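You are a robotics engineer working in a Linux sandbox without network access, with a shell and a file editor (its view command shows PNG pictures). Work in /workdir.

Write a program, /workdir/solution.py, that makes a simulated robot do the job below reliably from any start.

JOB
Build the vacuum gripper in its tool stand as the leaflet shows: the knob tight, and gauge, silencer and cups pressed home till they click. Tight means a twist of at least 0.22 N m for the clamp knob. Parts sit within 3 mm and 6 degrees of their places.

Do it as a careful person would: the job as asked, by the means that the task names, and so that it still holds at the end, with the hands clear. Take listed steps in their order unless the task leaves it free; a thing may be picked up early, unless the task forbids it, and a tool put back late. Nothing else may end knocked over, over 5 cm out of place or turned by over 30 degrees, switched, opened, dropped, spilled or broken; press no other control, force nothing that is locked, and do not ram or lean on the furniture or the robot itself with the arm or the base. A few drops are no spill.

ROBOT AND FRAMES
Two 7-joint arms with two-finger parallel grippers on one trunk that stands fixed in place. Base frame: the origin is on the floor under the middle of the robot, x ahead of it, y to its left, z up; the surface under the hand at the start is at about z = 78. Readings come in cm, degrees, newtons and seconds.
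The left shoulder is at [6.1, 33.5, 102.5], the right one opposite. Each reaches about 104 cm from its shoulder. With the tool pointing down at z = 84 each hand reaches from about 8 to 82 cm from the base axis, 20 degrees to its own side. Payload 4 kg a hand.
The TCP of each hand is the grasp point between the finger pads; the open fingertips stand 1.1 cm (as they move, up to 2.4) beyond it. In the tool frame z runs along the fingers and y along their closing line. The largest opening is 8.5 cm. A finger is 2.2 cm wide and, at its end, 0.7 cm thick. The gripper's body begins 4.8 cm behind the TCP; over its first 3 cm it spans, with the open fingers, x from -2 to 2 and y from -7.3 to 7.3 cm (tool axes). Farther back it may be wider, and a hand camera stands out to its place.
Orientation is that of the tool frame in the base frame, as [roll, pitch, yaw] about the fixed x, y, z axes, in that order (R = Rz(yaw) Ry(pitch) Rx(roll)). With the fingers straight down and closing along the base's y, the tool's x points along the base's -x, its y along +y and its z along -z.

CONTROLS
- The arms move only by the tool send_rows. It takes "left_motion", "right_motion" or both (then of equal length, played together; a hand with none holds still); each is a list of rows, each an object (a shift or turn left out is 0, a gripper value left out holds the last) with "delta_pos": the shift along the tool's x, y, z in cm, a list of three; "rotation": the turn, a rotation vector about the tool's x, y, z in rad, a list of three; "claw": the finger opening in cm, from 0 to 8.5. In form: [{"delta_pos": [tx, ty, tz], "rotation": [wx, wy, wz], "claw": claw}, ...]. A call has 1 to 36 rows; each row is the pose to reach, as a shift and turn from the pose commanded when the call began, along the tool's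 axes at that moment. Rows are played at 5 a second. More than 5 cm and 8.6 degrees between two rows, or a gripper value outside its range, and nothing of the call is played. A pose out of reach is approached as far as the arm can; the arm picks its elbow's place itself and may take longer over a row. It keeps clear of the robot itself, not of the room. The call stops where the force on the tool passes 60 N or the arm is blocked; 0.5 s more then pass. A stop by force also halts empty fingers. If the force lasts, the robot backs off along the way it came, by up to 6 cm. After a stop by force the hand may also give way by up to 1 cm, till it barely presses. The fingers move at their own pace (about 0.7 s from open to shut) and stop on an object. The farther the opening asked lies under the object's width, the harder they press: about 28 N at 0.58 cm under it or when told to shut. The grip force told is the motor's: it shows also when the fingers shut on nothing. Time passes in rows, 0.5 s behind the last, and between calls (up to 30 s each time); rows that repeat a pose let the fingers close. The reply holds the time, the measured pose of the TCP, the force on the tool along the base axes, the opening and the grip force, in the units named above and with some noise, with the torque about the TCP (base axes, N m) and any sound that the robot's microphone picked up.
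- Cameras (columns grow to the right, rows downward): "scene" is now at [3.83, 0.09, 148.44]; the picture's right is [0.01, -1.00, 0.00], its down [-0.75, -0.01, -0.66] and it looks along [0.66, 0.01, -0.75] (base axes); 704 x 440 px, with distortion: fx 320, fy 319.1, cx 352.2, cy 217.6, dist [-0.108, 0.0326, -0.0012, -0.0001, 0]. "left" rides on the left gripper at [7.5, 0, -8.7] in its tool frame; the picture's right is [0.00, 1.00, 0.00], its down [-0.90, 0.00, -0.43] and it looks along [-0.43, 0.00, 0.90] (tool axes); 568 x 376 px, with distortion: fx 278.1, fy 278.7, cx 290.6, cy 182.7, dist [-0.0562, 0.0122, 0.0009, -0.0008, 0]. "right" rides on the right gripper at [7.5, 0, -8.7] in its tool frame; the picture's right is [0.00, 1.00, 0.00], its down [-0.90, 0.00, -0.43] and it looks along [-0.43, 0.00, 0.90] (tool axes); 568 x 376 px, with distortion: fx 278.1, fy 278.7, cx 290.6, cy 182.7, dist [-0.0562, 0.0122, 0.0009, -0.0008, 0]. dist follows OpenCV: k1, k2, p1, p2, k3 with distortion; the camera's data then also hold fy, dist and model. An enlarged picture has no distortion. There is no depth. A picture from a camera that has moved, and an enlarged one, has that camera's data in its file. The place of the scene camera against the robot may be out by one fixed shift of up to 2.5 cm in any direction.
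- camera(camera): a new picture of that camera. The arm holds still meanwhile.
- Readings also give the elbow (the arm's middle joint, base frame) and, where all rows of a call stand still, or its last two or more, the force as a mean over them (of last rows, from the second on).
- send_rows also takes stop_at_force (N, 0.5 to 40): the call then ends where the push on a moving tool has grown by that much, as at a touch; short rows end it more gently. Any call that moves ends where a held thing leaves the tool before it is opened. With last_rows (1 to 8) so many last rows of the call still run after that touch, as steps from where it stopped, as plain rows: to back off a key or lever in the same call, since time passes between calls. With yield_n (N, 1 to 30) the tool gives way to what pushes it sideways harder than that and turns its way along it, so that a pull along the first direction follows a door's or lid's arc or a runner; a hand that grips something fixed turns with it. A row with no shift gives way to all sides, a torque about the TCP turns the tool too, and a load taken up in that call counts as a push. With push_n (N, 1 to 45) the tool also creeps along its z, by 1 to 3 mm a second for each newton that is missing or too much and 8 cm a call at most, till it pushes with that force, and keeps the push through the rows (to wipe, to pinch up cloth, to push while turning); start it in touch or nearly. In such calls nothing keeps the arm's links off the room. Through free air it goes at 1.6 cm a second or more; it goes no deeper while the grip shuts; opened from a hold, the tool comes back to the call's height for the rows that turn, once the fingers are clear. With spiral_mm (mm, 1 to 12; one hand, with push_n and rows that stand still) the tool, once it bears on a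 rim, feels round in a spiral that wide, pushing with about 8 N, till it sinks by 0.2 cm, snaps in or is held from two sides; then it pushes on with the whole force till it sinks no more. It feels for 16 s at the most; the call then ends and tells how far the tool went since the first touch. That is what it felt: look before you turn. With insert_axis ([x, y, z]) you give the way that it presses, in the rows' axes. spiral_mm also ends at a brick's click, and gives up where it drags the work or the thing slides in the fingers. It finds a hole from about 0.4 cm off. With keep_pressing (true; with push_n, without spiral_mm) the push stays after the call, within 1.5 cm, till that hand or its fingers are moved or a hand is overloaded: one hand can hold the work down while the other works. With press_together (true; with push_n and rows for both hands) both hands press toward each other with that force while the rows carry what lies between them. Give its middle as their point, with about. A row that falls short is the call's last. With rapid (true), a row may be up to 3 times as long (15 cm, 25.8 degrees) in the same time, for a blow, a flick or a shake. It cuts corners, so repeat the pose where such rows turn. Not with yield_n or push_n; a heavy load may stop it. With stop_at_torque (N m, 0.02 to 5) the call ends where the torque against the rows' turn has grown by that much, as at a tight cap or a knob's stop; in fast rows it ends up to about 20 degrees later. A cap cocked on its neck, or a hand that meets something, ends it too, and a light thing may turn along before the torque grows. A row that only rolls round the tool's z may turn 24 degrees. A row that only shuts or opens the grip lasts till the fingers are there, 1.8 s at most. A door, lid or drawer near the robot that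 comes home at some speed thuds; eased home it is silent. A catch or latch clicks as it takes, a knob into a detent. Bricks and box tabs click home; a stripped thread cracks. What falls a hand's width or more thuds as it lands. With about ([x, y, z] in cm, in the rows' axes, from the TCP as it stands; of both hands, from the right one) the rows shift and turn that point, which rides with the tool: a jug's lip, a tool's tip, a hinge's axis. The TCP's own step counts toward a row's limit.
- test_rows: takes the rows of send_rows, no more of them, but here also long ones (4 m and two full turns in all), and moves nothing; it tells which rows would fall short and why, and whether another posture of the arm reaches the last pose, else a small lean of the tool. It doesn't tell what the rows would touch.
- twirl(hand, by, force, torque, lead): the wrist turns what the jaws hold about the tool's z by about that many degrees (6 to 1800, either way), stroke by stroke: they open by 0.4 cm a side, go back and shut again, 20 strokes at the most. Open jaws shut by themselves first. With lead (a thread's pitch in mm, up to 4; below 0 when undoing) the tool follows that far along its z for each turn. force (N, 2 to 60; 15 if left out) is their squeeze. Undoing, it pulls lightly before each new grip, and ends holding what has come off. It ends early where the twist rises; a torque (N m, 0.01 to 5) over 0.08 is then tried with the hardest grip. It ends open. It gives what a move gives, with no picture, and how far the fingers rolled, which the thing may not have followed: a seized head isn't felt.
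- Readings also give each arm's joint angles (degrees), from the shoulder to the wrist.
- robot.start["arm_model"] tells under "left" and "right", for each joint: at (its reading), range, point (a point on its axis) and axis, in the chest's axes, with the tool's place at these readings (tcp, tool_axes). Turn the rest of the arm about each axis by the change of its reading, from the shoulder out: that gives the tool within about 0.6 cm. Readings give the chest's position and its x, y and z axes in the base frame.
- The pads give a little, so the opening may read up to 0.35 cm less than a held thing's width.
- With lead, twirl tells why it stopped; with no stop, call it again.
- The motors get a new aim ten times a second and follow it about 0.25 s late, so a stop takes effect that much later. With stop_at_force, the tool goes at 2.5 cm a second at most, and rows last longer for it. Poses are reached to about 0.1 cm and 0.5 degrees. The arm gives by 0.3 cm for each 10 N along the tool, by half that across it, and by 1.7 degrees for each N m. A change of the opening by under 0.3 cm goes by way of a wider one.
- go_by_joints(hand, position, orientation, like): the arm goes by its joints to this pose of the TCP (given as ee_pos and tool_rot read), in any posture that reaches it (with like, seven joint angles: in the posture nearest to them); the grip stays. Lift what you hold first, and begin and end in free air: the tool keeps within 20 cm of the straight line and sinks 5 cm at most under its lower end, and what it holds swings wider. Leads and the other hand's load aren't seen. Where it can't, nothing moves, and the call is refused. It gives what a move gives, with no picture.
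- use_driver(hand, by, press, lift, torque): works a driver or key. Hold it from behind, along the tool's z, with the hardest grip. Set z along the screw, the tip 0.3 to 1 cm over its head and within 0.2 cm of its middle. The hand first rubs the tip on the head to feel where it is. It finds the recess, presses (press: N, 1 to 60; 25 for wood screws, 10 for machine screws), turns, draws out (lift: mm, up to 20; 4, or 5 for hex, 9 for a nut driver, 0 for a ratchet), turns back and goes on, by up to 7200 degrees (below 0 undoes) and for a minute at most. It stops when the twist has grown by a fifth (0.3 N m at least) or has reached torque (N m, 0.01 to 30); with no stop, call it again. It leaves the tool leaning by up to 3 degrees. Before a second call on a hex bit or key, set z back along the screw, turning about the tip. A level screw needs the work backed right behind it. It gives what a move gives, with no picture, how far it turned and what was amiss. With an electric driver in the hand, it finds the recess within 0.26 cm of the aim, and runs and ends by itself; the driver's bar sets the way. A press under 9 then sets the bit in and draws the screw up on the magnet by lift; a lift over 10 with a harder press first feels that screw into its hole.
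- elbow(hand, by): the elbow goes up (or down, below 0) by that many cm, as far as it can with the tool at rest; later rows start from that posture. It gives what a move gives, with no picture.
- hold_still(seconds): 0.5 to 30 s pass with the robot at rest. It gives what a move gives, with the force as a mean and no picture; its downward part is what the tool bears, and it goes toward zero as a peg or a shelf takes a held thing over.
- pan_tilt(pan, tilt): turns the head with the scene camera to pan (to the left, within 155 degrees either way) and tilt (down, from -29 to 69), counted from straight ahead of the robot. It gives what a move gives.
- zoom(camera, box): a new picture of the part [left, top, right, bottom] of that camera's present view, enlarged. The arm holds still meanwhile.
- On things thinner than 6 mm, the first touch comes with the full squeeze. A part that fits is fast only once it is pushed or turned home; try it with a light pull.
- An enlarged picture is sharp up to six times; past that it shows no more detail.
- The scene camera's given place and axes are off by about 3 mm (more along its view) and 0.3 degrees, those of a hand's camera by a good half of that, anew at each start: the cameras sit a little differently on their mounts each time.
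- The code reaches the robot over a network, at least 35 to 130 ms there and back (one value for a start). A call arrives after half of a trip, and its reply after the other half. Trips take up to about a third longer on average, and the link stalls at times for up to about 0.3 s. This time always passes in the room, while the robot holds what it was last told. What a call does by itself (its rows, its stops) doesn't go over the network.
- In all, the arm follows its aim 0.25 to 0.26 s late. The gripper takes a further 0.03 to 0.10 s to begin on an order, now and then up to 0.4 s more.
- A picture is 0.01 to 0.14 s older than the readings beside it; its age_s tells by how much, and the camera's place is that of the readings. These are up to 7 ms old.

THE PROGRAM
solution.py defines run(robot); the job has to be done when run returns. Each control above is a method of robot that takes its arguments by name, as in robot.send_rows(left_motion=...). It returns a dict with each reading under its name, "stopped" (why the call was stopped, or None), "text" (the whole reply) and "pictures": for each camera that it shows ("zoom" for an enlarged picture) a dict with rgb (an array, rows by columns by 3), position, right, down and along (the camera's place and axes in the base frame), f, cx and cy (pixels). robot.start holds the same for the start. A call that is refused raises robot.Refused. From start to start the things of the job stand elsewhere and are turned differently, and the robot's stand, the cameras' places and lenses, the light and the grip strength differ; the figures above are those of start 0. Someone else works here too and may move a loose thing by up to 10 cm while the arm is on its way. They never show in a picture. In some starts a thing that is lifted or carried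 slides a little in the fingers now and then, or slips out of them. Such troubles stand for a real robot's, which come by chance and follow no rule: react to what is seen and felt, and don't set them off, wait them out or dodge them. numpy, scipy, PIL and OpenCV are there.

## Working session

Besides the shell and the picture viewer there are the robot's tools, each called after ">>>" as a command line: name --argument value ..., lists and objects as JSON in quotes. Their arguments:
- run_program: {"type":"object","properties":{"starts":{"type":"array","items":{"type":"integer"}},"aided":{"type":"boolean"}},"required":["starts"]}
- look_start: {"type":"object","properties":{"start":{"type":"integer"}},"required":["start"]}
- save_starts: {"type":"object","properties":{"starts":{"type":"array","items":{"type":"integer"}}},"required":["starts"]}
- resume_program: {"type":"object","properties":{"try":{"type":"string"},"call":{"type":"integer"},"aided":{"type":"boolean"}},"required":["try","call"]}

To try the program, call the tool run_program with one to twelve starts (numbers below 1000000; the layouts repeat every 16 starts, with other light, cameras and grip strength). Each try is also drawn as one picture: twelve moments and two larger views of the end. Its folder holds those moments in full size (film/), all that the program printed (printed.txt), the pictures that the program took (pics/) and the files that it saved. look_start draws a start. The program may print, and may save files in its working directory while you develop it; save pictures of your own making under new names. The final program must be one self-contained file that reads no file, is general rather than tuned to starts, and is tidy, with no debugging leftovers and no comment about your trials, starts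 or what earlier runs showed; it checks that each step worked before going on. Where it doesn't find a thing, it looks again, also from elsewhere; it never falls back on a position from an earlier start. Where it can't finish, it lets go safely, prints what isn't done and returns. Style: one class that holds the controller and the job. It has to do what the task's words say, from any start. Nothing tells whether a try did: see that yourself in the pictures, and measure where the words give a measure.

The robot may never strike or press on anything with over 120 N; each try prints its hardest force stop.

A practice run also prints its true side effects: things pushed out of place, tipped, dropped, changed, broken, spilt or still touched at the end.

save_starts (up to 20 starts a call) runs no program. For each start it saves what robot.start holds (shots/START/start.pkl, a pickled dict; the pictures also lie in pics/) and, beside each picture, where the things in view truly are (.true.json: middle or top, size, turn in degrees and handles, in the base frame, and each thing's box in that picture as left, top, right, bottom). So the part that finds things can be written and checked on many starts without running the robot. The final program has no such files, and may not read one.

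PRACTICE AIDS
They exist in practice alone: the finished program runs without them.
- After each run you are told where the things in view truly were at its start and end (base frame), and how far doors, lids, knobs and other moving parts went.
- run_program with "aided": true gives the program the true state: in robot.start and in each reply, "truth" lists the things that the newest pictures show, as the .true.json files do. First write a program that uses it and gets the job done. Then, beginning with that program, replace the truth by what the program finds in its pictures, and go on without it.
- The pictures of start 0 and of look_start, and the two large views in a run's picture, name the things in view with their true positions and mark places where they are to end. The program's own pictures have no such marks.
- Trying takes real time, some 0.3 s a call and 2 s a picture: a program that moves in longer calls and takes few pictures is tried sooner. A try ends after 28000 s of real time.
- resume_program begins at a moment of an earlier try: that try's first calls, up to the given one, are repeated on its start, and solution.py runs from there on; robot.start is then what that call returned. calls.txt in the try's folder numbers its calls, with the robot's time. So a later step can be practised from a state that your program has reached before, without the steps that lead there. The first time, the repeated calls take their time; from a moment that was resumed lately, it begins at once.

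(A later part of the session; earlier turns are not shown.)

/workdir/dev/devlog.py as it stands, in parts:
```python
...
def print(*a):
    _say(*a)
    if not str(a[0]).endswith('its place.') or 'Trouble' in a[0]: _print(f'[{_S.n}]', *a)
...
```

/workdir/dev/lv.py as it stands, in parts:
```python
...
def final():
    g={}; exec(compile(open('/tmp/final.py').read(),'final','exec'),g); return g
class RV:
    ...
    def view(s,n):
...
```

```bash
cd /workdir; cut -c1-230 runs/019_start124/dev.txt | grep -v ' host \|seat error' | sed -n '1,4p;48,100p'
```

```text
[63 94s]   locate stand [67.99 10.33 78.06] y86.7 t0.1 moved [ 0. -0.  0.] m0.91 c0.90
[74 117s] elbow {'hand': 'right', 'by': 25} ->  {}
[86 135s] calib True [67.99 10.33 77.96] y86.9 t0.0 [(array([ 7.6 ,  0.09, -8.79]), array([-0.05,  0.05,  0.13])), (array([ 7.56, -0.02, -8.63]), array([-0.04,  0.07,  0.  ]))] floor 77.957
[86 135s] survey 17428 sleeve [61. -4.] t0 1.76; knob [55. -2.] t0 1.72; sleeve [ 60. -33.] t0 1.72; sleeve [ 53. -15.] t0 1.70; sleeve [72. -8.] t0 1.67; cup [ 63. -18.] t0 1.67; gauge [ 73. -24.] t0 1.60; cup [77.  1.] t0 1.58; 
[210 618s]   locate gauge [ 73.18 -23.67  78.28] y-19.9 t0.0 moved [-0.12  0.01  0.09] m0.91 c0.98
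[210 618s] plan gauge right c9.5 hold(0, 0, 3.3) take [ 72.9 -23.6  83.2] y160 lean[-3. -9.] -> seat [67.8  4.5 86.5] y-92 lean[10. -0.] (1.3s)
[218 642s]   grip [0.01 0.01 0.  ] [0.  0.  0.3] [0.83 0.89 0.89] w 3.21 37.0
[220 645s] heard snap
[220 648s]   insert True err [ 0.   -0.07 -0.06] F [-1.5 -2.   6.2] calls 2
[225 657s]   locate gauge [67.82  4.71 81.68] y88.0 t0.0 moved [-0.   -0.03  0.12] m0.83 c0.80
[225 657s] The vacuum gauge is in its place.
[225 657s] plan silencer right c14.4 hold(0, 0, 2.9) take [ 69.8 -14.5  82.4] y150 lean[-10. -17.] -> seat [67.7 15.7 85.8] y-152 lean[  9. -18.] (1.3s)
[230 673s]   locate silencer [ 70.26 -14.78  78.34] y0.0 t1.0 moved [ 0.02 -0.03  0.15] m0.95 c0.84
[230 673s] plan silencer right c13.8 hold(0, 0, 2.9) take [ 69.7 -14.7  82.6] y165 lean[ -5. -20.] -> seat [67.7 15.7 85.8] y-152 lean[  9. -18.] (1.7s)
[238 696s]   grip [ 0.01 -0.01  0.  ] [0.  0.  0.1] [0.7  0.72 0.68] w 1.76 36.7
[240 700s] heard snap
[240 702s]   insert True err [0.09 0.09 0.04] F [-0.2 -1.6  7.3] calls 2
[245 711s]   locate silencer [68.22 16.02 81.63] y87.9 t1.4 moved [0.06 0.07 0.07] m0.95 c0.96
[245 711s] The silencer is in its place.
[245 711s] plan sleeve right c2.2 hold(0, 0, 1.0) take [60.7 -3.9 80.8] y-90 lean[ 0. -0.] -> seat [62.6  5.5 86.8] y-153 lean[0. 0.] (2.9s)
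[250 724s]   locate sleeve [60.79 -3.93 78.04] y-0.1 t0.3 moved [ 0.04 -0.02  0.1 ] m0.95 c0.97
[250 724s] plan sleeve right c1.9 hold(0, 0, 1.0) take [60.8 -3.9 80.9] y-90 lean[0. 0.] -> seat [62.6  5.5 86.8] y-93 lean[0. 0.] (1.1s)
[258 744s]   grip [0.02 0.   0.01] [ 0. -0.  0.] [0.93] w 1.79 37.2
[260 751s]   insert True err [-0.02 -0.03  0.12] F [0.2 0.2 1.8] calls 2
[265 759s]   locate sleeve [62.6   5.43 83.98] y-2.4 t0.0 moved [-0.03 -0.09  0.02] m0.91 c0.33
[265 759s] The spacer sleeve is in its place.
[265 759s] plan sleeve right c13.4 hold(0, 0, 1.0) take [72.1 -7.7 81. ] y165 lean[ -3. -10.] -> seat [62.9 15.4 86.8] y-137 lean[ 7. -7.] (9.3s)
[270 780s]   locate sleeve [72.41 -7.9  78.39] y0.0 t0.0 moved [-0.04 -0.09  0.16] m0.95 c0.46
[270 780s] plan sleeve right c12.6 hold(0, 0, 1.0) take [72.1 -7.8 81.2] y165 lean[ -3. -10.] -> seat [62.9 15.4 86.8] y-137 lean[ 7. -7.] (1.8s)
[274 794s] Trouble: the hand was stopped above the spacer sleeve.
[282 813s] recovered sleeve [ 60. -33.] t0 1.72; sleeve [ 53. -15.] t0 1.70; sleeve [72. -8.] t0 1.68; cup [ 63. -18.] t0 1.67; cup [77.  1.] t0 1.58; cup [ 52. -21.] t0 1.49; cup [ 75. -15.] t0 1.37; gauge [ 76. -24.] t64 0.88
[282 813s] plan sleeve right c16.1 hold(0, 0, 1.4) take [72.  -7.5 81.8] y135 lean[-11. -11.] -> seat [62.8 15.2 87.5] y-122 lean[13. -8.] (8.6s)
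[288 845s]   locate sleeve [72.39 -7.88 78.2 ] y0.0 t0.0 moved [-0.06  0.   -0.05] m0.96 c0.50
[288 845s] plan sleeve right c15.0 hold(0, 0, 1.4) take [72.  -7.5 81.7] y135 lean[-11. -11.] -> seat [62.8 15.2 87.5] y-122 lean[13. -8.] (2.8s)
[296 868s]   grip [ 0.22  0.01 -0.04] [-0.  0. -0.] [0.59 0.85 0.83] w 1.81 37.0
[298 875s]   insert True err [-0.02  0.06 -0.11] F [-0.3 -0.5  4.3] calls 2
[303 883s]   locate sleeve [63.   15.64 84.  ] y103.5 t0.0 moved [0.02 0.08 0.05] m0.73 c0.43
[303 883s] The spacer sleeve is in its place.
[303 883s] plan sleeve right c16.7 hold(0, 0, 1.4) take [ 59.5 -32.2  81.8] y90 lean[-15.  -0.] -> seat [72.4  4.8 87.5] y-152 lean[  7. -13.] (8.8s)
[308 908s]   locate sleeve [ 59.32 -33.12  78.28] y-0.0 t0.0 moved [-0.2  -0.3   0.06] m0.98 c0.43
[308 908s] plan sleeve right c16.6 hold(0, 0, 1.4) take [ 59.3 -32.5  81.8] y90 lean[-15.   0.] -> seat [72.4  4.8 87.5] y-152 lean[  7. -13.] (2.7s)
[309 908s] elbow {'hand': 'right', 'by': 25} ->  {}
[317 935s]   grip [0.02 0.01 0.  ] [0. 0. 0.] [0.86] w 1.77 37.1
[319 942s]   insert True err [ 0.12 -0.08 -0.11] F [0.7 0.2 4.9] calls 2
[324 950s]   locate sleeve [72.84  5.02 83.78] y117.9 t0.0 moved [ 0.02 -0.04 -0.17] m0.78 c0.77
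[324 950s] The spacer sleeve is in its place.
[324 950s] plan sleeve left c39.7 hold(0, 0, 1.0) take [ 52.5 -14.7  80.8] y90 lean[-5. -0.] -> seat [73.  15.3 86.8] y163 lean[-1. -5.] (18.7s)
[331 989s]   locate sleeve [ 52.61 -14.82  77.85] y-0.0 t0.0 moved [ 0.06  0.01 -0.16] m0.97 c0.91
[331 989s] plan sleeve left c33.4 hold(0, 0, 1.0) take [ 52.6 -14.7  80.7] y90 lean[-5.  0.] -> seat [73.1 15.4 86.8] y133 lean[-4. -3.] (13.7s)
[335 1015s] Trouble: the hand was stopped above the spacer sleeve.
[345 1041s] recovered sleeve [ 53. -15.] t0 1.70; cup [77.  1.] t0 1.58; cup [ 63. -18.] t0 1.53; cup [ 52. -21.] t0 1.49; cup [ 75. -15.] t0 1.37; gauge [ 76. -24.] t64 0.88
[345 1041s] plan sleeve right c27.2 hold(0, 0, 1.4) take [ 51.5 -14.5  81.2] y165 lean[ -8. -29.] -> seat [72.6 14.3 87.3] y-122 lean[ 25. -16.] (9.2s)
[351 1072s]   locate sleeve [ 52.65 -14.83  77.99] y-0.0 t0.0 moved [ 0.04 -0.01  0.15] m0.88 c0.84
[351 1072s] plan sleeve left c17.0 hold(0, 0, 1.4) take [ 52.8 -14.5  81.6] y-105 lean[-10.   3.] -> seat [73.1 15.6 87.5] y-77 lean[-10.  -2.] (3.7s)
[361 1107s]   grip [ 0.02 -0.    0.14] [ 0.   0.  -0.1] [0.56 0.66 0.64] w 1.86 36.9
[363 1115s]   insert True err [ 0.26 -0.   -0.15] F [2.9 1.8 6.7] calls 2
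[368 1123s]   locate sleeve [73.35 15.06 83.99] y26.5 t0.0 moved [ 0.08 -0.1   0.03] m0.88 c0.40
```

```bash
cd /workdir/dev; cat > t12.py <<'EOF'
from lv import *
g=final()
fs=sorted(glob.glob('/workdir/runs/019_start127/pics/*_zoom.png'))
ims=[cv2.imread(f)[...,::-1] for f in [fs[i] for i in (8,11,18,19,20,22)]]
r=RV(g,'019_start124')
for n in (268,270,282,329,331,349): ims.append(r.view(n).rgb)
ims=[np.pad(cv2.resize(i,(540,358)),((0,0),(0,0),(0,0))) for i in ims]
cv2.imwrite('/tmp/a.png',np.vstack([np.hstack(ims[i:i+3]) for i in range(0,12,3)])[...,::-1])
for n,h in ((273,'right'),(334,'left')): 
    k,a,o=r.log[n-1]; print(k,o.get('stopped'),o.get(h+'_ee_pos'),o.get(h+'_contact_force'))
EOF
python3 t12.py
```

```text
send_rows stopped in row 13 (right hand): the force on the tool changed by as much as was asked; the commanded pose now lies on the row's line, as far along as the tool got [72.27, -7.63, 81.56] [1.1, 0.2, 1.1]
send_rows stopped in row 12 (left hand): the force on the tool changed by as much as was asked; the commanded pose now lies on the row's line, as far along as the tool got [52.66, -14.64, 81.55] [0.2, 0.0, -0.4]
```

View /tmp/a.png

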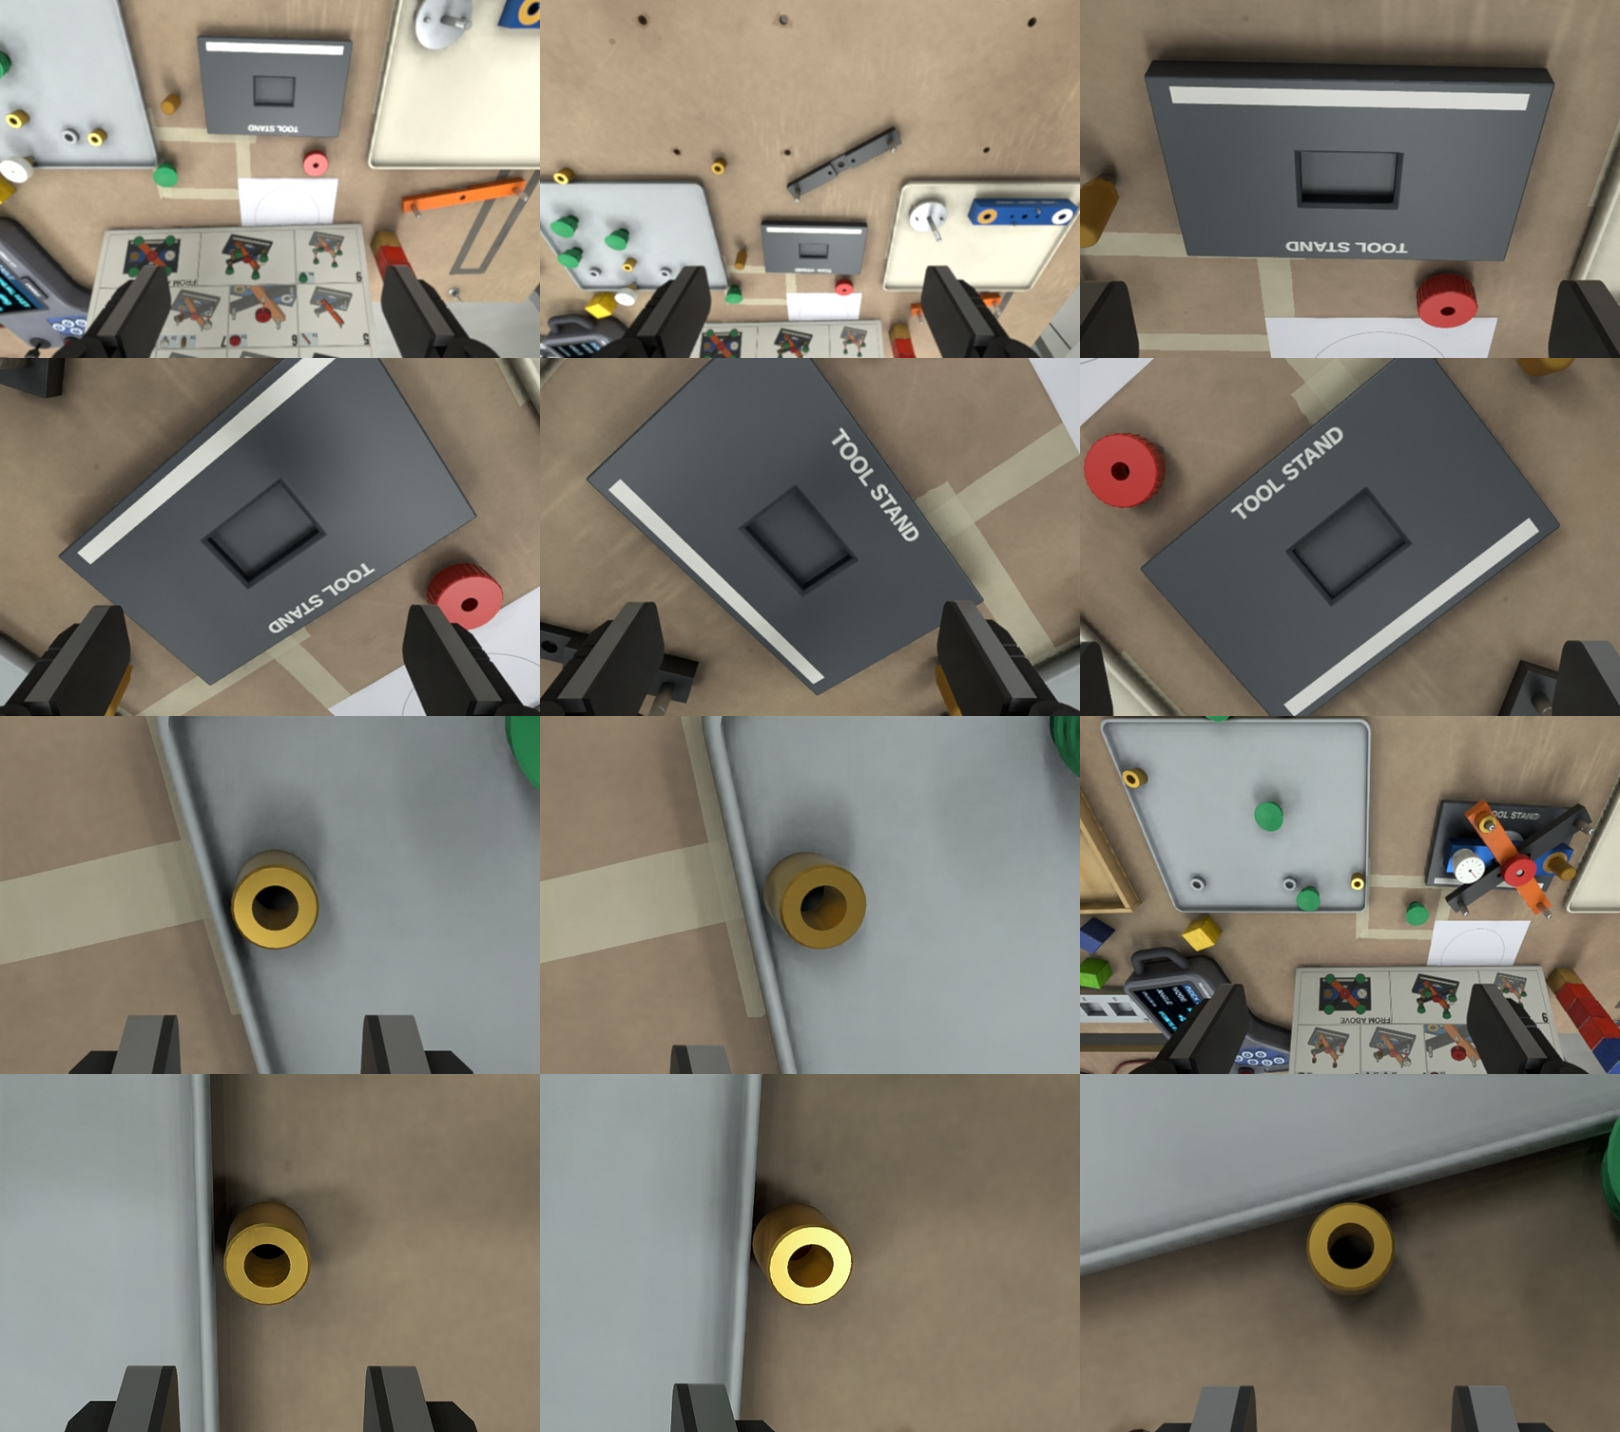

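```bash
cd /workdir; ls dev runs; wc -l dev/p*.py solution.py
```

```text
BATCH of 12 FAILED (10x 'simulator could not run', 1 oom): all run at once in this sandbox -> use <=4-5 starts per call; keep compute gaps short. starts used: 112,114-116,118-120,122-125,127 (124 built)
dev:
base0.py
devlog.py
e1.py
e10.py
e2.py
e3.py
e4.py
e5.py
e6.py
e7.py
e8.py
e9.py
ed.py
ex.py
lv.py
mk.sh
old
p0_head.py
p1_shapes.py
p2_parts.py
p2b_table.py
p3_fit.py
p4_stereo.py
p4b_find.py
p5_arm.py
p6_class.py
stop_after_survey.py
stop_at_trouble.py
t1.py
t10.py
t11.py
t12.py
t13.py
t14.py
t15.py
t16.py
t17.py
t2.py
t3.py
t4.py
t5.py
t6.py
t7.py
t8.py
t9.py
util.py

runs:
002_start0
003_start0
004_start6
005_start6
006_start10
007_start8
008_start8
009_start1
010_start1
011_start25
011_start31
012_start32
012_start33
012_start34
012_start35
012_start36
012_start37
012_start38
012_start39
012_start42
012_start44
012_start45
013_start14
014_start14
015_start14
016_start101
016_start110
017_start101
017_start110
018_start101
018_start105
018_start110
018_start97
019_start112
019_start114
019_start115
019_start116
019_start118
019_start119
019_start120
019_start122
019_start123
019_start124
019_start125
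019_start127
    84 dev/p0_head.py
   132 dev/p1_shapes.py
    84 dev/p2_parts.py
    49 dev/p2b_table.py
   129 dev/p3_fit.py
    58 dev/p4_stereo.py
   175 dev/p4b_find.py
   111 dev/p5_arm.py
   709 dev/p6_class.py
  1596 solution.py
  3127 total
```

```bash
cd /workdir/dev; cat p6_class.py | head -420
```

```text
# ------------------------------------------------------------------------------------- the job

SURE = 1.0  # a sighting with a higher score is seldom false
# Where the table is looked over; for a further search also with what turn of the hand and least score.
STATIONS = ((46, 30), (72, 30), (72, 0), (46, 0), (46, -30), (72, -30))
LOOKOUTS = ([(x, y, 50, 0.7) for x, y in STATIONS]
            + [(x, y, 110, 0.6) for y in (44, 15, -15, -44) for x in (34, 56, 76)])


class GripperBuilder:
    """Drives the two arms through the job. A step that does not work out raises RuntimeError."""

    def __init__(self, robot):
        self.robot = robot
        self.state = robot.start
        self.hands = []
        for name in SIDE:
            shoulder = np.add(self.state['chest position'], self.state['arm_model'][name]['point'][1])
            hand = Bag(name=name, shoulder=shoulder, mount=MOUNT, balance=None, parked=False, samples=1,
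                       width=8.5, load=None)
            hand.aim = self.tool(hand)
            self.hands.append(hand)
        self.floor = 78.0
        self.things = []
        self.built = {}
        self.seats = [Bag(part=part, host=host, offset=offset, thing=None)
                      for part in LEAFLET for host, offset in part.seats]
        self.clutter = np.zeros((0, 3))
        self.stations = []
        self.lookouts = list(LOOKOUTS)
        self.mirages = []
        self.failed_poses = []
        self.trail = [np.array(STATIONS[0])]
        self.heard = ''

    # ---- readings and moves

    def ask(self, control, **arguments):
        try:
            reply = getattr(self.robot, control)(**arguments)
        except self.robot.Refused as refusal:
            raise RuntimeError(f'{control} was refused: {refusal}') from None
        self.heard += str(reply.get('heard', ''))
        if 'left_ee_pos' in reply:
            self.state = reply
        return reply

    def reading(self, hand, name):
        return np.array(self.state[f'{hand.name}_{name}'], float)

    def tool(self, hand):
        turn = Rotation.from_euler('xyz', self.reading(hand, 'tool_rot'), degrees=True)
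        return pose(self.reading(hand, 'ee_pos'), turn.as_rotvec(degrees=True))

    def resync(self, hand):
        """Estimates the commanded pose from the measured one and from how far the arm gives."""
        tool = self.tool(hand)
        force = self.reading(hand, 'contact_force') @ tool[:3, :3]
        give = -force * [0.015, 0.015, 0.038] if np.linalg.norm(force) > 3 else np.zeros(3)
        hand.aim, hand.samples = tool @ pose(give), 0

    def play(self, hand, poses, width=None, **options):
        """Sends the poses as rows. Gives the reason if the call was stopped."""
        poses, stopped = list(poses), None
        while poses and not stopped:
            rows = rows_of(hand.aim, poses[:36])
            count = next((i for i, r in enumerate(rows) if np.linalg.norm(r['rotation']) > 2.9), len(rows))
            if width is not None:
                hand.width = rows[0]['claw'] = float(np.clip(width, 0, 8.5))
            stopped = self.ask('send_rows', **{f'{hand.name}_motion': rows[:count]}, **options)['stopped']
            hand.aim, poses = poses[count - 1], poses[count:]
            error = inverse(hand.aim) @ self.tool(hand)
            astray = np.linalg.norm(error[:3, 3]) > 0.5 or np.linalg.norm(turn_of(error)) > 1.5
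            if stopped or astray or 'push_n' in options:
                self.resync(hand)
            elif np.linalg.norm(self.reading(hand, 'contact_force')) < 3:
                hand.samples = min(hand.samples + 1, 6)
                hand.aim = hand.aim @ pose(error[:3, 3] / hand.samples, turn_of(error) / hand.samples)
            if hand.load and not hand.width and self.reading(hand, 'width') < hand.load.hold.width / 2:
                thing, hand.load = hand.load.thing, None
                self.forget(thing)
                self.trail.append(self.tool(hand)[:2, 3])
                raise RuntimeError(f'the {thing.part.name} slipped out of the fingers')
        return stopped

    def move(self, hand, goal, step=4.5, width=None, **options):
        return self.play(hand, between(hand.aim, goal, step) + [goal], width, **options)

    def set_fingers(self, hand, width):
        self.play(hand, [hand.aim], width)

    def can_follow(self, hand, poses):
        """Asks the robot whether the arm can pass through these poses."""
        picks = np.unique(np.linspace(0, len(poses) - 1, min(len(poses), 30)).round().astype(int))
        reply = self.ask('test_rows', **{f'{hand.name}_motion': rows_of(hand.aim, [poses[i] for i in picks])})
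        return 'fall short' not in reply['text']

    def go_by_joints(self, hand, goal):
        """Brings the arm through free air to the goal, in its plain posture with the elbow up."""
        arm = posture(hand, goal)
        azimuth = np.degrees(np.arctan2(-arm.normal[0], arm.normal[1]))
        self.ask('go_by_joints', hand=hand.name, position=goal[:3, 3].tolist(),
                 orientation=Rotation.from_matrix(goal[:3, :3]).as_euler('xyz', degrees=True).tolist(),
                 like=[float(a) for a in (-SIDE[hand.name] * azimuth, 20, 0, 80, 0, arm.bend, arm.roll)])
        self.resync(hand)

    # ---- travel

    def obstacles(self, left_out=None):
        """Points on everything that stands on the table."""
        return np.vstack([self.clutter] + [carry(t.pose, t.model.skin) for t in self.things if t is not left_out])

    def room(self, hand, tool, width, points, limit):
        """How far the hand and its load are from the points and from things of usual height, up to the limit."""
        bodies = [(hand_model(round(width, 1)), tool)]
        if hand.load:
            bodies.append((hand.load.thing.model, tool @ hand.load.grip))
        return min(min(gap(model, place, points, limit), carry(place, model.corners)[:, 2].min() - self.floor - 3.6)
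                   for model, place in bodies)

    def route(self, hand, goal, height, pull):
        """Up to the height, back by pull, across with the turn that keeps the last joint in its range,
        and down to the goal. Gives the rising, the level and the sinking poses."""
        tops = [shifted(p, (0, 0, height - p[2, 3])) for p in (hand.aim, goal)]
        a, d = [within_reach(hand, p) for p in tops]
        b, c = [within_reach(hand, shifted(p, (-np.clip(p[0, 3] - 45, 0, pull), 0, 0))) for p in tops]
        rolls = np.r_[self.reading(hand, 'joint angles')[6], posture(hand, [b] + between(b, c) + [goal]).roll]
        laps = SIDE[hand.name] * round(np.unwrap(rolls, period=360)[-1] / 360)
        across = [within_reach(hand, p) for p in between(b, c, 4.2, laps)]
        level = [p for u, v in zip([b] + across, across) for p in between(u, v, 4.9)]
        return between(hand.aim, a, 3), between(a, b) + level + between(c, d), between(d, goal, 3)

    def travel(self, hand, goal, width=None):
        """Goes to the goal, with the other hand out of the way."""
        for other in self.hands:
            if other is not hand:
                self.park(other)
        hand.parked = False
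        self.follow(hand, goal, width)

    def follow(self, hand, goal, width):
        """Goes to the goal by the lowest way that leaves room all round."""
        if abs((self.reading(hand, 'elbow') - hand.shoulder) @ posture(hand, hand.aim).normal) > 7:
            self.ask('elbow', hand=hand.name, by=25)
        points, ways, wanted = self.obstacles(hand.load and hand.load.thing), [], 1.4
        opening = max(float(self.reading(hand, 'width')), width or 0)
        for rise, pull in ((0, 0), (2, 0), (4, 0), (7, 0), (4, 14), (8, 14), (12, 0), (12, 20), (18, 25)):
            up, level, down = self.route(hand, goal, max(hand.aim[2, 3], goal[2, 3]) + rise, pull)
            probes = [p for a, b in zip(up[-1:] + level, level) for p in between(a, b, 2.3)]
            room = min(self.room(hand, p, opening, points, wanted) for p in probes)
            ways.append((room - 0.03 * len(ways), up + level + down + [goal]))
            if room >= wanted:
                break
        poses = max(ways, key=lambda way: way[0])[1]
        if not self.can_follow(hand, poses):
            self.failed_poses.append(goal)
            raise RuntimeError(f'the {hand.name} arm cannot reach {goal[:3, 3].round()}')
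        if self.play(hand, poses, width) or np.linalg.norm(self.tool(hand)[:3, 3] - goal[:3, 3]) > 0.6:
            self.failed_poses.append(goal)
            raise RuntimeError(f'the {hand.name} hand did not arrive at {goal[:3, 3].round()}')

    def park(self, hand):
        """Takes the hand to its own side, out of the other one's way."""
        if not hand.parked:
            side = SIDE[hand.name]
            yaw = side * np.clip(205 - self.reading(hand, 'joint angles')[6], 70, 340)
            self.follow(hand, hand_pose((38, 47 * side, self.floor + 23), yaw), None)
            hand.parked = True

    # ---- looking

    def look(self, hand, at=None, radius=None):
        """An enlarged picture by the hand's camera: of a ball around a point, or of all above the fingers."""
        camera = self.robot.start['pictures'][hand.name]
        size, tool = np.array(camera['rgb'].shape[1::-1]), self.tool(hand)
        middle, half = size * [0.5, 0.4], size * 0.4
        if at is not None:
            local = carry(inverse(tool @ hand.mount), at)
            half = size / 2 * np.clip(2 * camera['f'] * radius / local[2] / size[1], 1 / 6, 1)
            middle = np.clip([camera['cx'], camera['cy']] + camera['f'] * local[:2] / local[2], half, size - half)
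        reply = self.ask('zoom', camera=hand.name, box=np.r_[middle - half, middle + half].tolist())
        view = view_of(reply['pictures']['zoom'])
        if hand.balance is None:
            table = np.median(view.image[:view.size[1] // 2].reshape(-1, 3), 0)
            hand.balance = np.float32(TABLE_COLOUR * table[1] / table)
        tool[:3, :3] = view.pose[:3, :3] @ MOUNT[:3, :3].T
        view.tool, view.pose, view.balance = tool, tool @ hand.mount, hand.balance
        view.blockers = [(hand_model(round(float(self.reading(hand, 'width')), 1), False), tool)]
        return view

    def blockers(self, thing):
        """The other things near enough to hide some of this one."""
        return [(t.model, t.pose) for t in self.things if t is not thing
                and np.linalg.norm(t.pose[:3, 3] - thing.pose[:3, 3]) < t.model.radius + thing.model.radius + 5]

    def scan(self, hand, x, y, turn=0):
        """Three pictures of the table around a point, from high up, and the relief that they show."""
        side, x, y = SIDE[hand.name], np.clip(x, 44, 78), np.clip(y, -44, 44)
        azimuth = np.degrees(np.arctan2(y - hand.shoulder[1], x - hand.shoulder[0]))
        station, views = pose((x, y, self.floor), (0, 0, side * (ramp(side * azimuth + 20) + turn))), []
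        for at in ((-16, 5 * side, 33), (-16, -5 * side, 33), (-11, 0, 33)):
            goal = within_reach(hand, station @ hand_pose(at, 0, (0, -12, 0)))
            self.move(hand, goal) if views else self.travel(hand, goal, 8.5)
            views.insert(0, self.look(hand))
            views[0].free = free_pixels(views[0])
        points = carry(inverse(views[0].pose), relief(views[0], views[1:], self.floor))
        self.stations.append(Bag(hand=hand, at=np.array([x, y]), views=views, points=points))
        return self.stations[-1]

    def digest(self, station, parts, least=0.7, rise=0):
        """Brings the map up to date with a scan, seeking these parts at about so high above the table."""
        def in_core(points):
            return np.linalg.norm(points[..., :2] - station.at, axis=-1) < 14

        def overlap(a, b):
            inner = carry(a.pose, a.model.middle + 0.7 * (a.model.skin - a.model.middle))
            return np.mean(distance(b.model, carry(inverse(b.pose), inner)) < 0) > 0.15

        for view in station.views:
            view.pose = view.tool @ station.hand.mount
        points = carry(station.views[0].pose, station.points)
        points = points[points[:, 2] > self.floor + 0.7]
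        stale = in_core(self.clutter) & (self.clutter[:, 2] < self.floor + 7)
        self.clutter = np.vstack([self.clutter[~stale], points])
        points = points[(np.abs(points[:, :2] - station.at).max(1) < 22) & (points[:, 2] < self.floor + 7)]
        known = [t for t in self.things if t.seat or t.fast or not in_core(t.pose[:3, 3])
                 or agreement(t.model, t.pose, station.views, self.blockers(t), 0.1) > 0.45]
        chart = len(points) and chart_of(station.views, points, self.floor + rise)
        fresh = [thing for part in parts if chart for thing in sightings(chart, part, least)]
        for thing in fresh:
            thing.score -= self.doubt(thing)
        self.things = []
        for thing in sorted(known + fresh, key=lambda t: -t.score - 9 * t.fast):
            if any(thing is t for t in fresh):
                alike = [(t.model, t.pose) for t in self.things if t.part.colour == thing.part.colour and t.part.seats]
                if thing.score < least or colour_share(thing.model, thing.pose, station.views,
                                                       thing.model.coats, alike, 5) < 0.2:
                    continue
            if thing.seat or not any(overlap(thing, t) or overlap(t, thing) for t in self.things):
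                self.things.append(thing)
                self.unclutter(thing)

    def doubt(self, thing):
        """Grows with each close look that has shown no such part at this place."""
        middle = carry(thing.pose, thing.model.middle)
        return 0.25 * sum(part is thing.part and np.linalg.norm(at - middle) < 2 for part, at in self.mirages)

    def unclutter(self, thing):
        near = np.linalg.norm(self.clutter - carry(thing.pose, thing.model.middle), axis=1) < thing.model.radius + 1
        near[near] = distance(thing.model, carry(inverse(thing.pose), self.clutter[near])) < 0.4
        self.clutter = self.clutter[~near]

    def forget(self, thing):
        self.things = [t for t in self.things if t is not thing]

    def nearer_hand(self, at):
        """The hand for a job at this point; one that is already out is preferred."""
        return min(self.hands, key=lambda h: np.linalg.norm(h.shoulder[:2] - at[:2]) + 8 * h.parked)

    def survey(self):
        """Looks the table over, finds the stand, gauges the cameras on it, and maps the parts."""
        for hand in self.hands:
            self.go_by_joints(hand, hand_pose((38, 47 * SIDE[hand.name], self.floor + 26), 70 * SIDE[hand.name]))
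            hand.parked = True
        for turn in (0, 50):
            for x, y in STATIONS:
                self.digest(self.scan(self.hands[y < 0], x, y, turn), [STAND], 0.8)
            if any(self.calibrate(stand) for stand in self.things[:3]):
                break
        else:
            raise RuntimeError('the tool stand was not found')
        self.things, self.clutter = [self.built['stand']], np.zeros((0, 3))
        for station in self.stations:
            self.digest(station, LEAFLET)

    def calibrate(self, stand):
        """Measures the stand and each camera's mount by views from all round, and the stand's height by touch.
        Tells whether it is the stand."""
        hands = sorted(self.hands, key=lambda h: np.linalg.norm(h.shoulder - stand.pose[:3, 3]))
        for hand in hands:
            views = self.views_round(hand, stand)
            if hand is hands[0]:
                stand.pose, hand.mount = fit_mount(stand.model, upright(stand.pose, self.floor), views, 1.0)
                stand.pose, match = locate(STAND, stand.pose, views, [])
                if match < 0.65:
                    hand.mount = MOUNT
                    return False
                self.feel_floor(hand, stand)
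            stand.pose, hand.mount = fit_mount(stand.model, upright(stand.pose, self.floor), views, 0.002)
        stand.seat, stand.score, self.built['stand'] = True, np.inf, stand
        return True

    def views_round(self, hand, stand):
        top, points, views = carry(stand.pose, (0, 0, 1.6)), self.obstacles(), []
        azimuth = np.degrees(np.arctan2(*(top - hand.shoulder)[1::-1]))
        for turn, pitch, away in ((30, -15, 28), (70, 0, 19), (160, 0, 19), (250, 0, 19), (250, 15, 30)):
            tool = hand_pose((0, 0, 0), azimuth + SIDE[hand.name] * turn) @ pose(turn=(0, pitch, 0))
            goals = [within_reach(hand, shifted(tool, top - carry(tool @ MOUNT, (0, 0, away + more))), top)
                     for more in (0, 4, 8, 12)]
            self.travel(hand, max(goals, key=lambda goal: self.room(hand, goal, 8.5, points, 2.5)))
            views.append(self.look(hand, top, 8.5))
        return views

    def feel_floor(self, hand, stand):
        spot = min(carry(stand.pose, [(-5.5, 0.5, 1.6), (5.5, 0.5, 1.6)]), key=lambda p: np.linalg.norm(p - hand.shoulder))
        tool = within_reach(hand, hand_pose(spot + 10 * UP, hand_terms(hand.aim)[3]), spot)
        self.travel(hand, tool, 0)
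        tips = corners((-1.12, 1.12), (-0.7, 0.7), (fingertip(0),))
        drop = carry(tool, tips)[:, 2].min() - spot[2]
        if self.move(hand, shifted(tool, -(drop + 0.8) * UP), 0.4, stop_at_force=4):
            self.move(hand, shifted(hand.aim, -0.15 * UP))
            felt = carry(self.tool(hand), tips)[:, 2].min() - 1.6
        else:
            felt = np.inf
        self.floor = felt if abs(felt - stand.pose[2, 3]) < 0.5 else stand.pose[2, 3]
        self.move(hand, tool)

    def search(self, part):
        """Goes on looking the table over, from other sides and farther out, till such a part is found."""
        while not self.loose(part):
            if not self.lookouts:
                raise RuntimeError(f'no {part.name} was found')
            x, y, turn, least = self.lookouts.pop(0)
            self.seek(part, self.scan(self.hands[y < 0], x, y, turn), least)

    def seek(self, part, station, least=0.7):
        """Takes in a scan. A part that is still missing is also sought on top of the stand and the work."""
        self.digest(station, self.wanted(), least)
        for rise in (1.4, 4.4, 5.8):
            if self.missing(part) and np.abs(station.at - self.built['stand'].pose[:2, 3]).max() < 20:
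                self.digest(station, [part], least + 0.25, rise)

    def measure(self, hand, thing):
        """Measures the thing, and the seats that it is close to, in two close views. Tells whether it is there."""
        at, radius = carry(thing.pose, thing.model.middle), max(thing.model.radius + 1.2, 3.8)
        views, points = [self.look(hand, at, radius)], self.obstacles()
        sides = [within_reach(hand, hand.aim @ pose((0, side, -1)), at) for side in (-5, 5)]
        self.move(hand, max(sides, key=lambda tool: self.room(hand, tool, hand.width, points, 2.5)))
        views.append(self.look(hand, at, radius))
        blockers = self.blockers(thing)
        place, match = locate(thing.part, thing.pose, views, blockers)
        if match < 0.55 or colour_share(thing.model, place, views, thing.model.coats, blockers) < 0.12:
            return False
        thing.pose, thing.score = place, max(thing.score, 1.3)
        self.unclutter(thing)
        for seat in self.open_seats(thing.part):
            if np.linalg.norm(self.seat_pose(seat)[:2, 3] - place[:2, 3]) < 1:
                self.measure_host(seat, views)
        return True

    def measure_host(self, seat, views):
        host = self.built[seat.host]
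        place, match = fit(host.model, host.pose, views, (0.1, 0.1, 0.002, 0.01, 0.01, 1), self.blockers(host), 0.25)
        if match > 0.5:
            host.pose = upright(place, host.pose[2, 3])

    def measure_grip(self, hand, view):
        """Measures how the held part sits in the fingers. It can only have slid along the pads."""
        load = hand.load
        model, held = load.thing.model, view.tool @ load.grip
        pitch = 3 if model.radius > 4 else 0.02
        place, match = fit(model, held, [view], (0.05, 0.03, 0.03, 0.2, pitch, 3), (), 0.2, view.tool)
        if match < 0.85:
            slid = [fit(model, held, [view], (0.3, 0.03, 0.8, 0.2, tip, 3), (), 0.7, view.tool) for tip in (pitch, 15)]
            if max(match, slid[0][1], slid[1][1]) < 0.6:
                starts = [view.tool @ pose((x, 0, z), (0, tip, 0)) @ load.grip
                          for x in np.arange(-1.2, 1.3, 0.3) for z in np.arange(-0.3, 1.6, 0.3) for tip in range(-30, 31, 5)]
                starts.sort(key=lambda start: -agreement(model, start, [view], (), 0.1))
                slid += [fit(model, start, [view], (0.3, 0.03, 0.3, 0.2, 5, 3), (), 0.3, view.tool) for start in starts[:4]]
            place, match = max([(place, match)] + [(p, m - 0.08 * min(i + 1, 3)) for i, (p, m) in enumerate(slid)],
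                               key=lambda f: f[1])
        if match < 0.3:
            raise RuntimeError(f'the {load.thing.part.name} does not sit in the fingers as it should')
        load.thing.pose, load.grip = place, inverse(view.tool) @ place

    # ---- planning

    def open_seats(self, part):
        return [seat for seat in self.seats if seat.part is part and not seat.thing and seat.host in self.built]

    def seat_pose(self, seat):
        return self.built[seat.host].pose @ seat.offset

    def wanted(self):
        return [part for part in LEAFLET if any(seat.part is part and not seat.thing for seat in self.seats)]

    def loose(self, part):
        """The surest sightings of such parts, no more than are needed."""
        return [thing for thing in self.things if thing.part is part and not thing.seat][:len(self.open_seats(part))]

    def missing(self, part):
        return sum(thing.score > SURE for thing in self.loose(part)) < len(self.open_seats(part))

    def seat_goals(self, thing):
        """The poses at which the thing may go in, or the one at which it has begun to. The gauge is to
        face as in the leaflet if it can."""
        part, goals = thing.part, []
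        for seat in self.open_seats(part):
            for turn in part.turns:
                place = self.seat_pose(seat) @ spin(turn)
                error = inverse(place) @ thing.pose
                begun = np.hypot(*error[:2, 3]) < 0.4 and error[2, 3] < part.entry and np.linalg.norm(turn_of(error)) < 9
                goals.append(Bag(seat=seat, turn=spin(turn), pose=place, rise=part.entry + 1.5, begun=begun,
                                 cost=9 * (part.kind == 'gauge' and turn != 0)))
        return [goal for goal in goals if goal.begun] or goals

    def table_goals(self, thing):
        """The poses at which the thing may be set down on bare table, to be taken anew."""
        model, points = thing.model, self.obstacles(thing)
        rests = [(0, 0, 0)] if tilt_of(thing.pose) < 112 else [(0, 0, 0), (0, 90, 0)]
        spots = []
        for x in (33, 37, 42, 48):
            for y in range(-24, 25, 4):
                foot = np.vstack([circle(r, self.floor, (x, y)) for r in np.arange(0, min(model.radius, 3) + 0.8, 0.3)])
                free = np.linalg.norm(points[:, :2] - (x, y), axis=1).min() - model.radius
                spots.append((ramp(4 - free) * 3 + 20 * self.roughness(foot) + 0.1 * abs(y), x, y))
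        return [Bag(seat=None, pose=pose((x, y, self.floor), (0, 0, turn)) @ resting(model, rest), rise=3, begun=False,
                    cost=14 + cost + rest[1] / 6)
                for cost, x, y in sorted(spots)[:4] for rest in rests for turn in range(0, 360, 20)]
```

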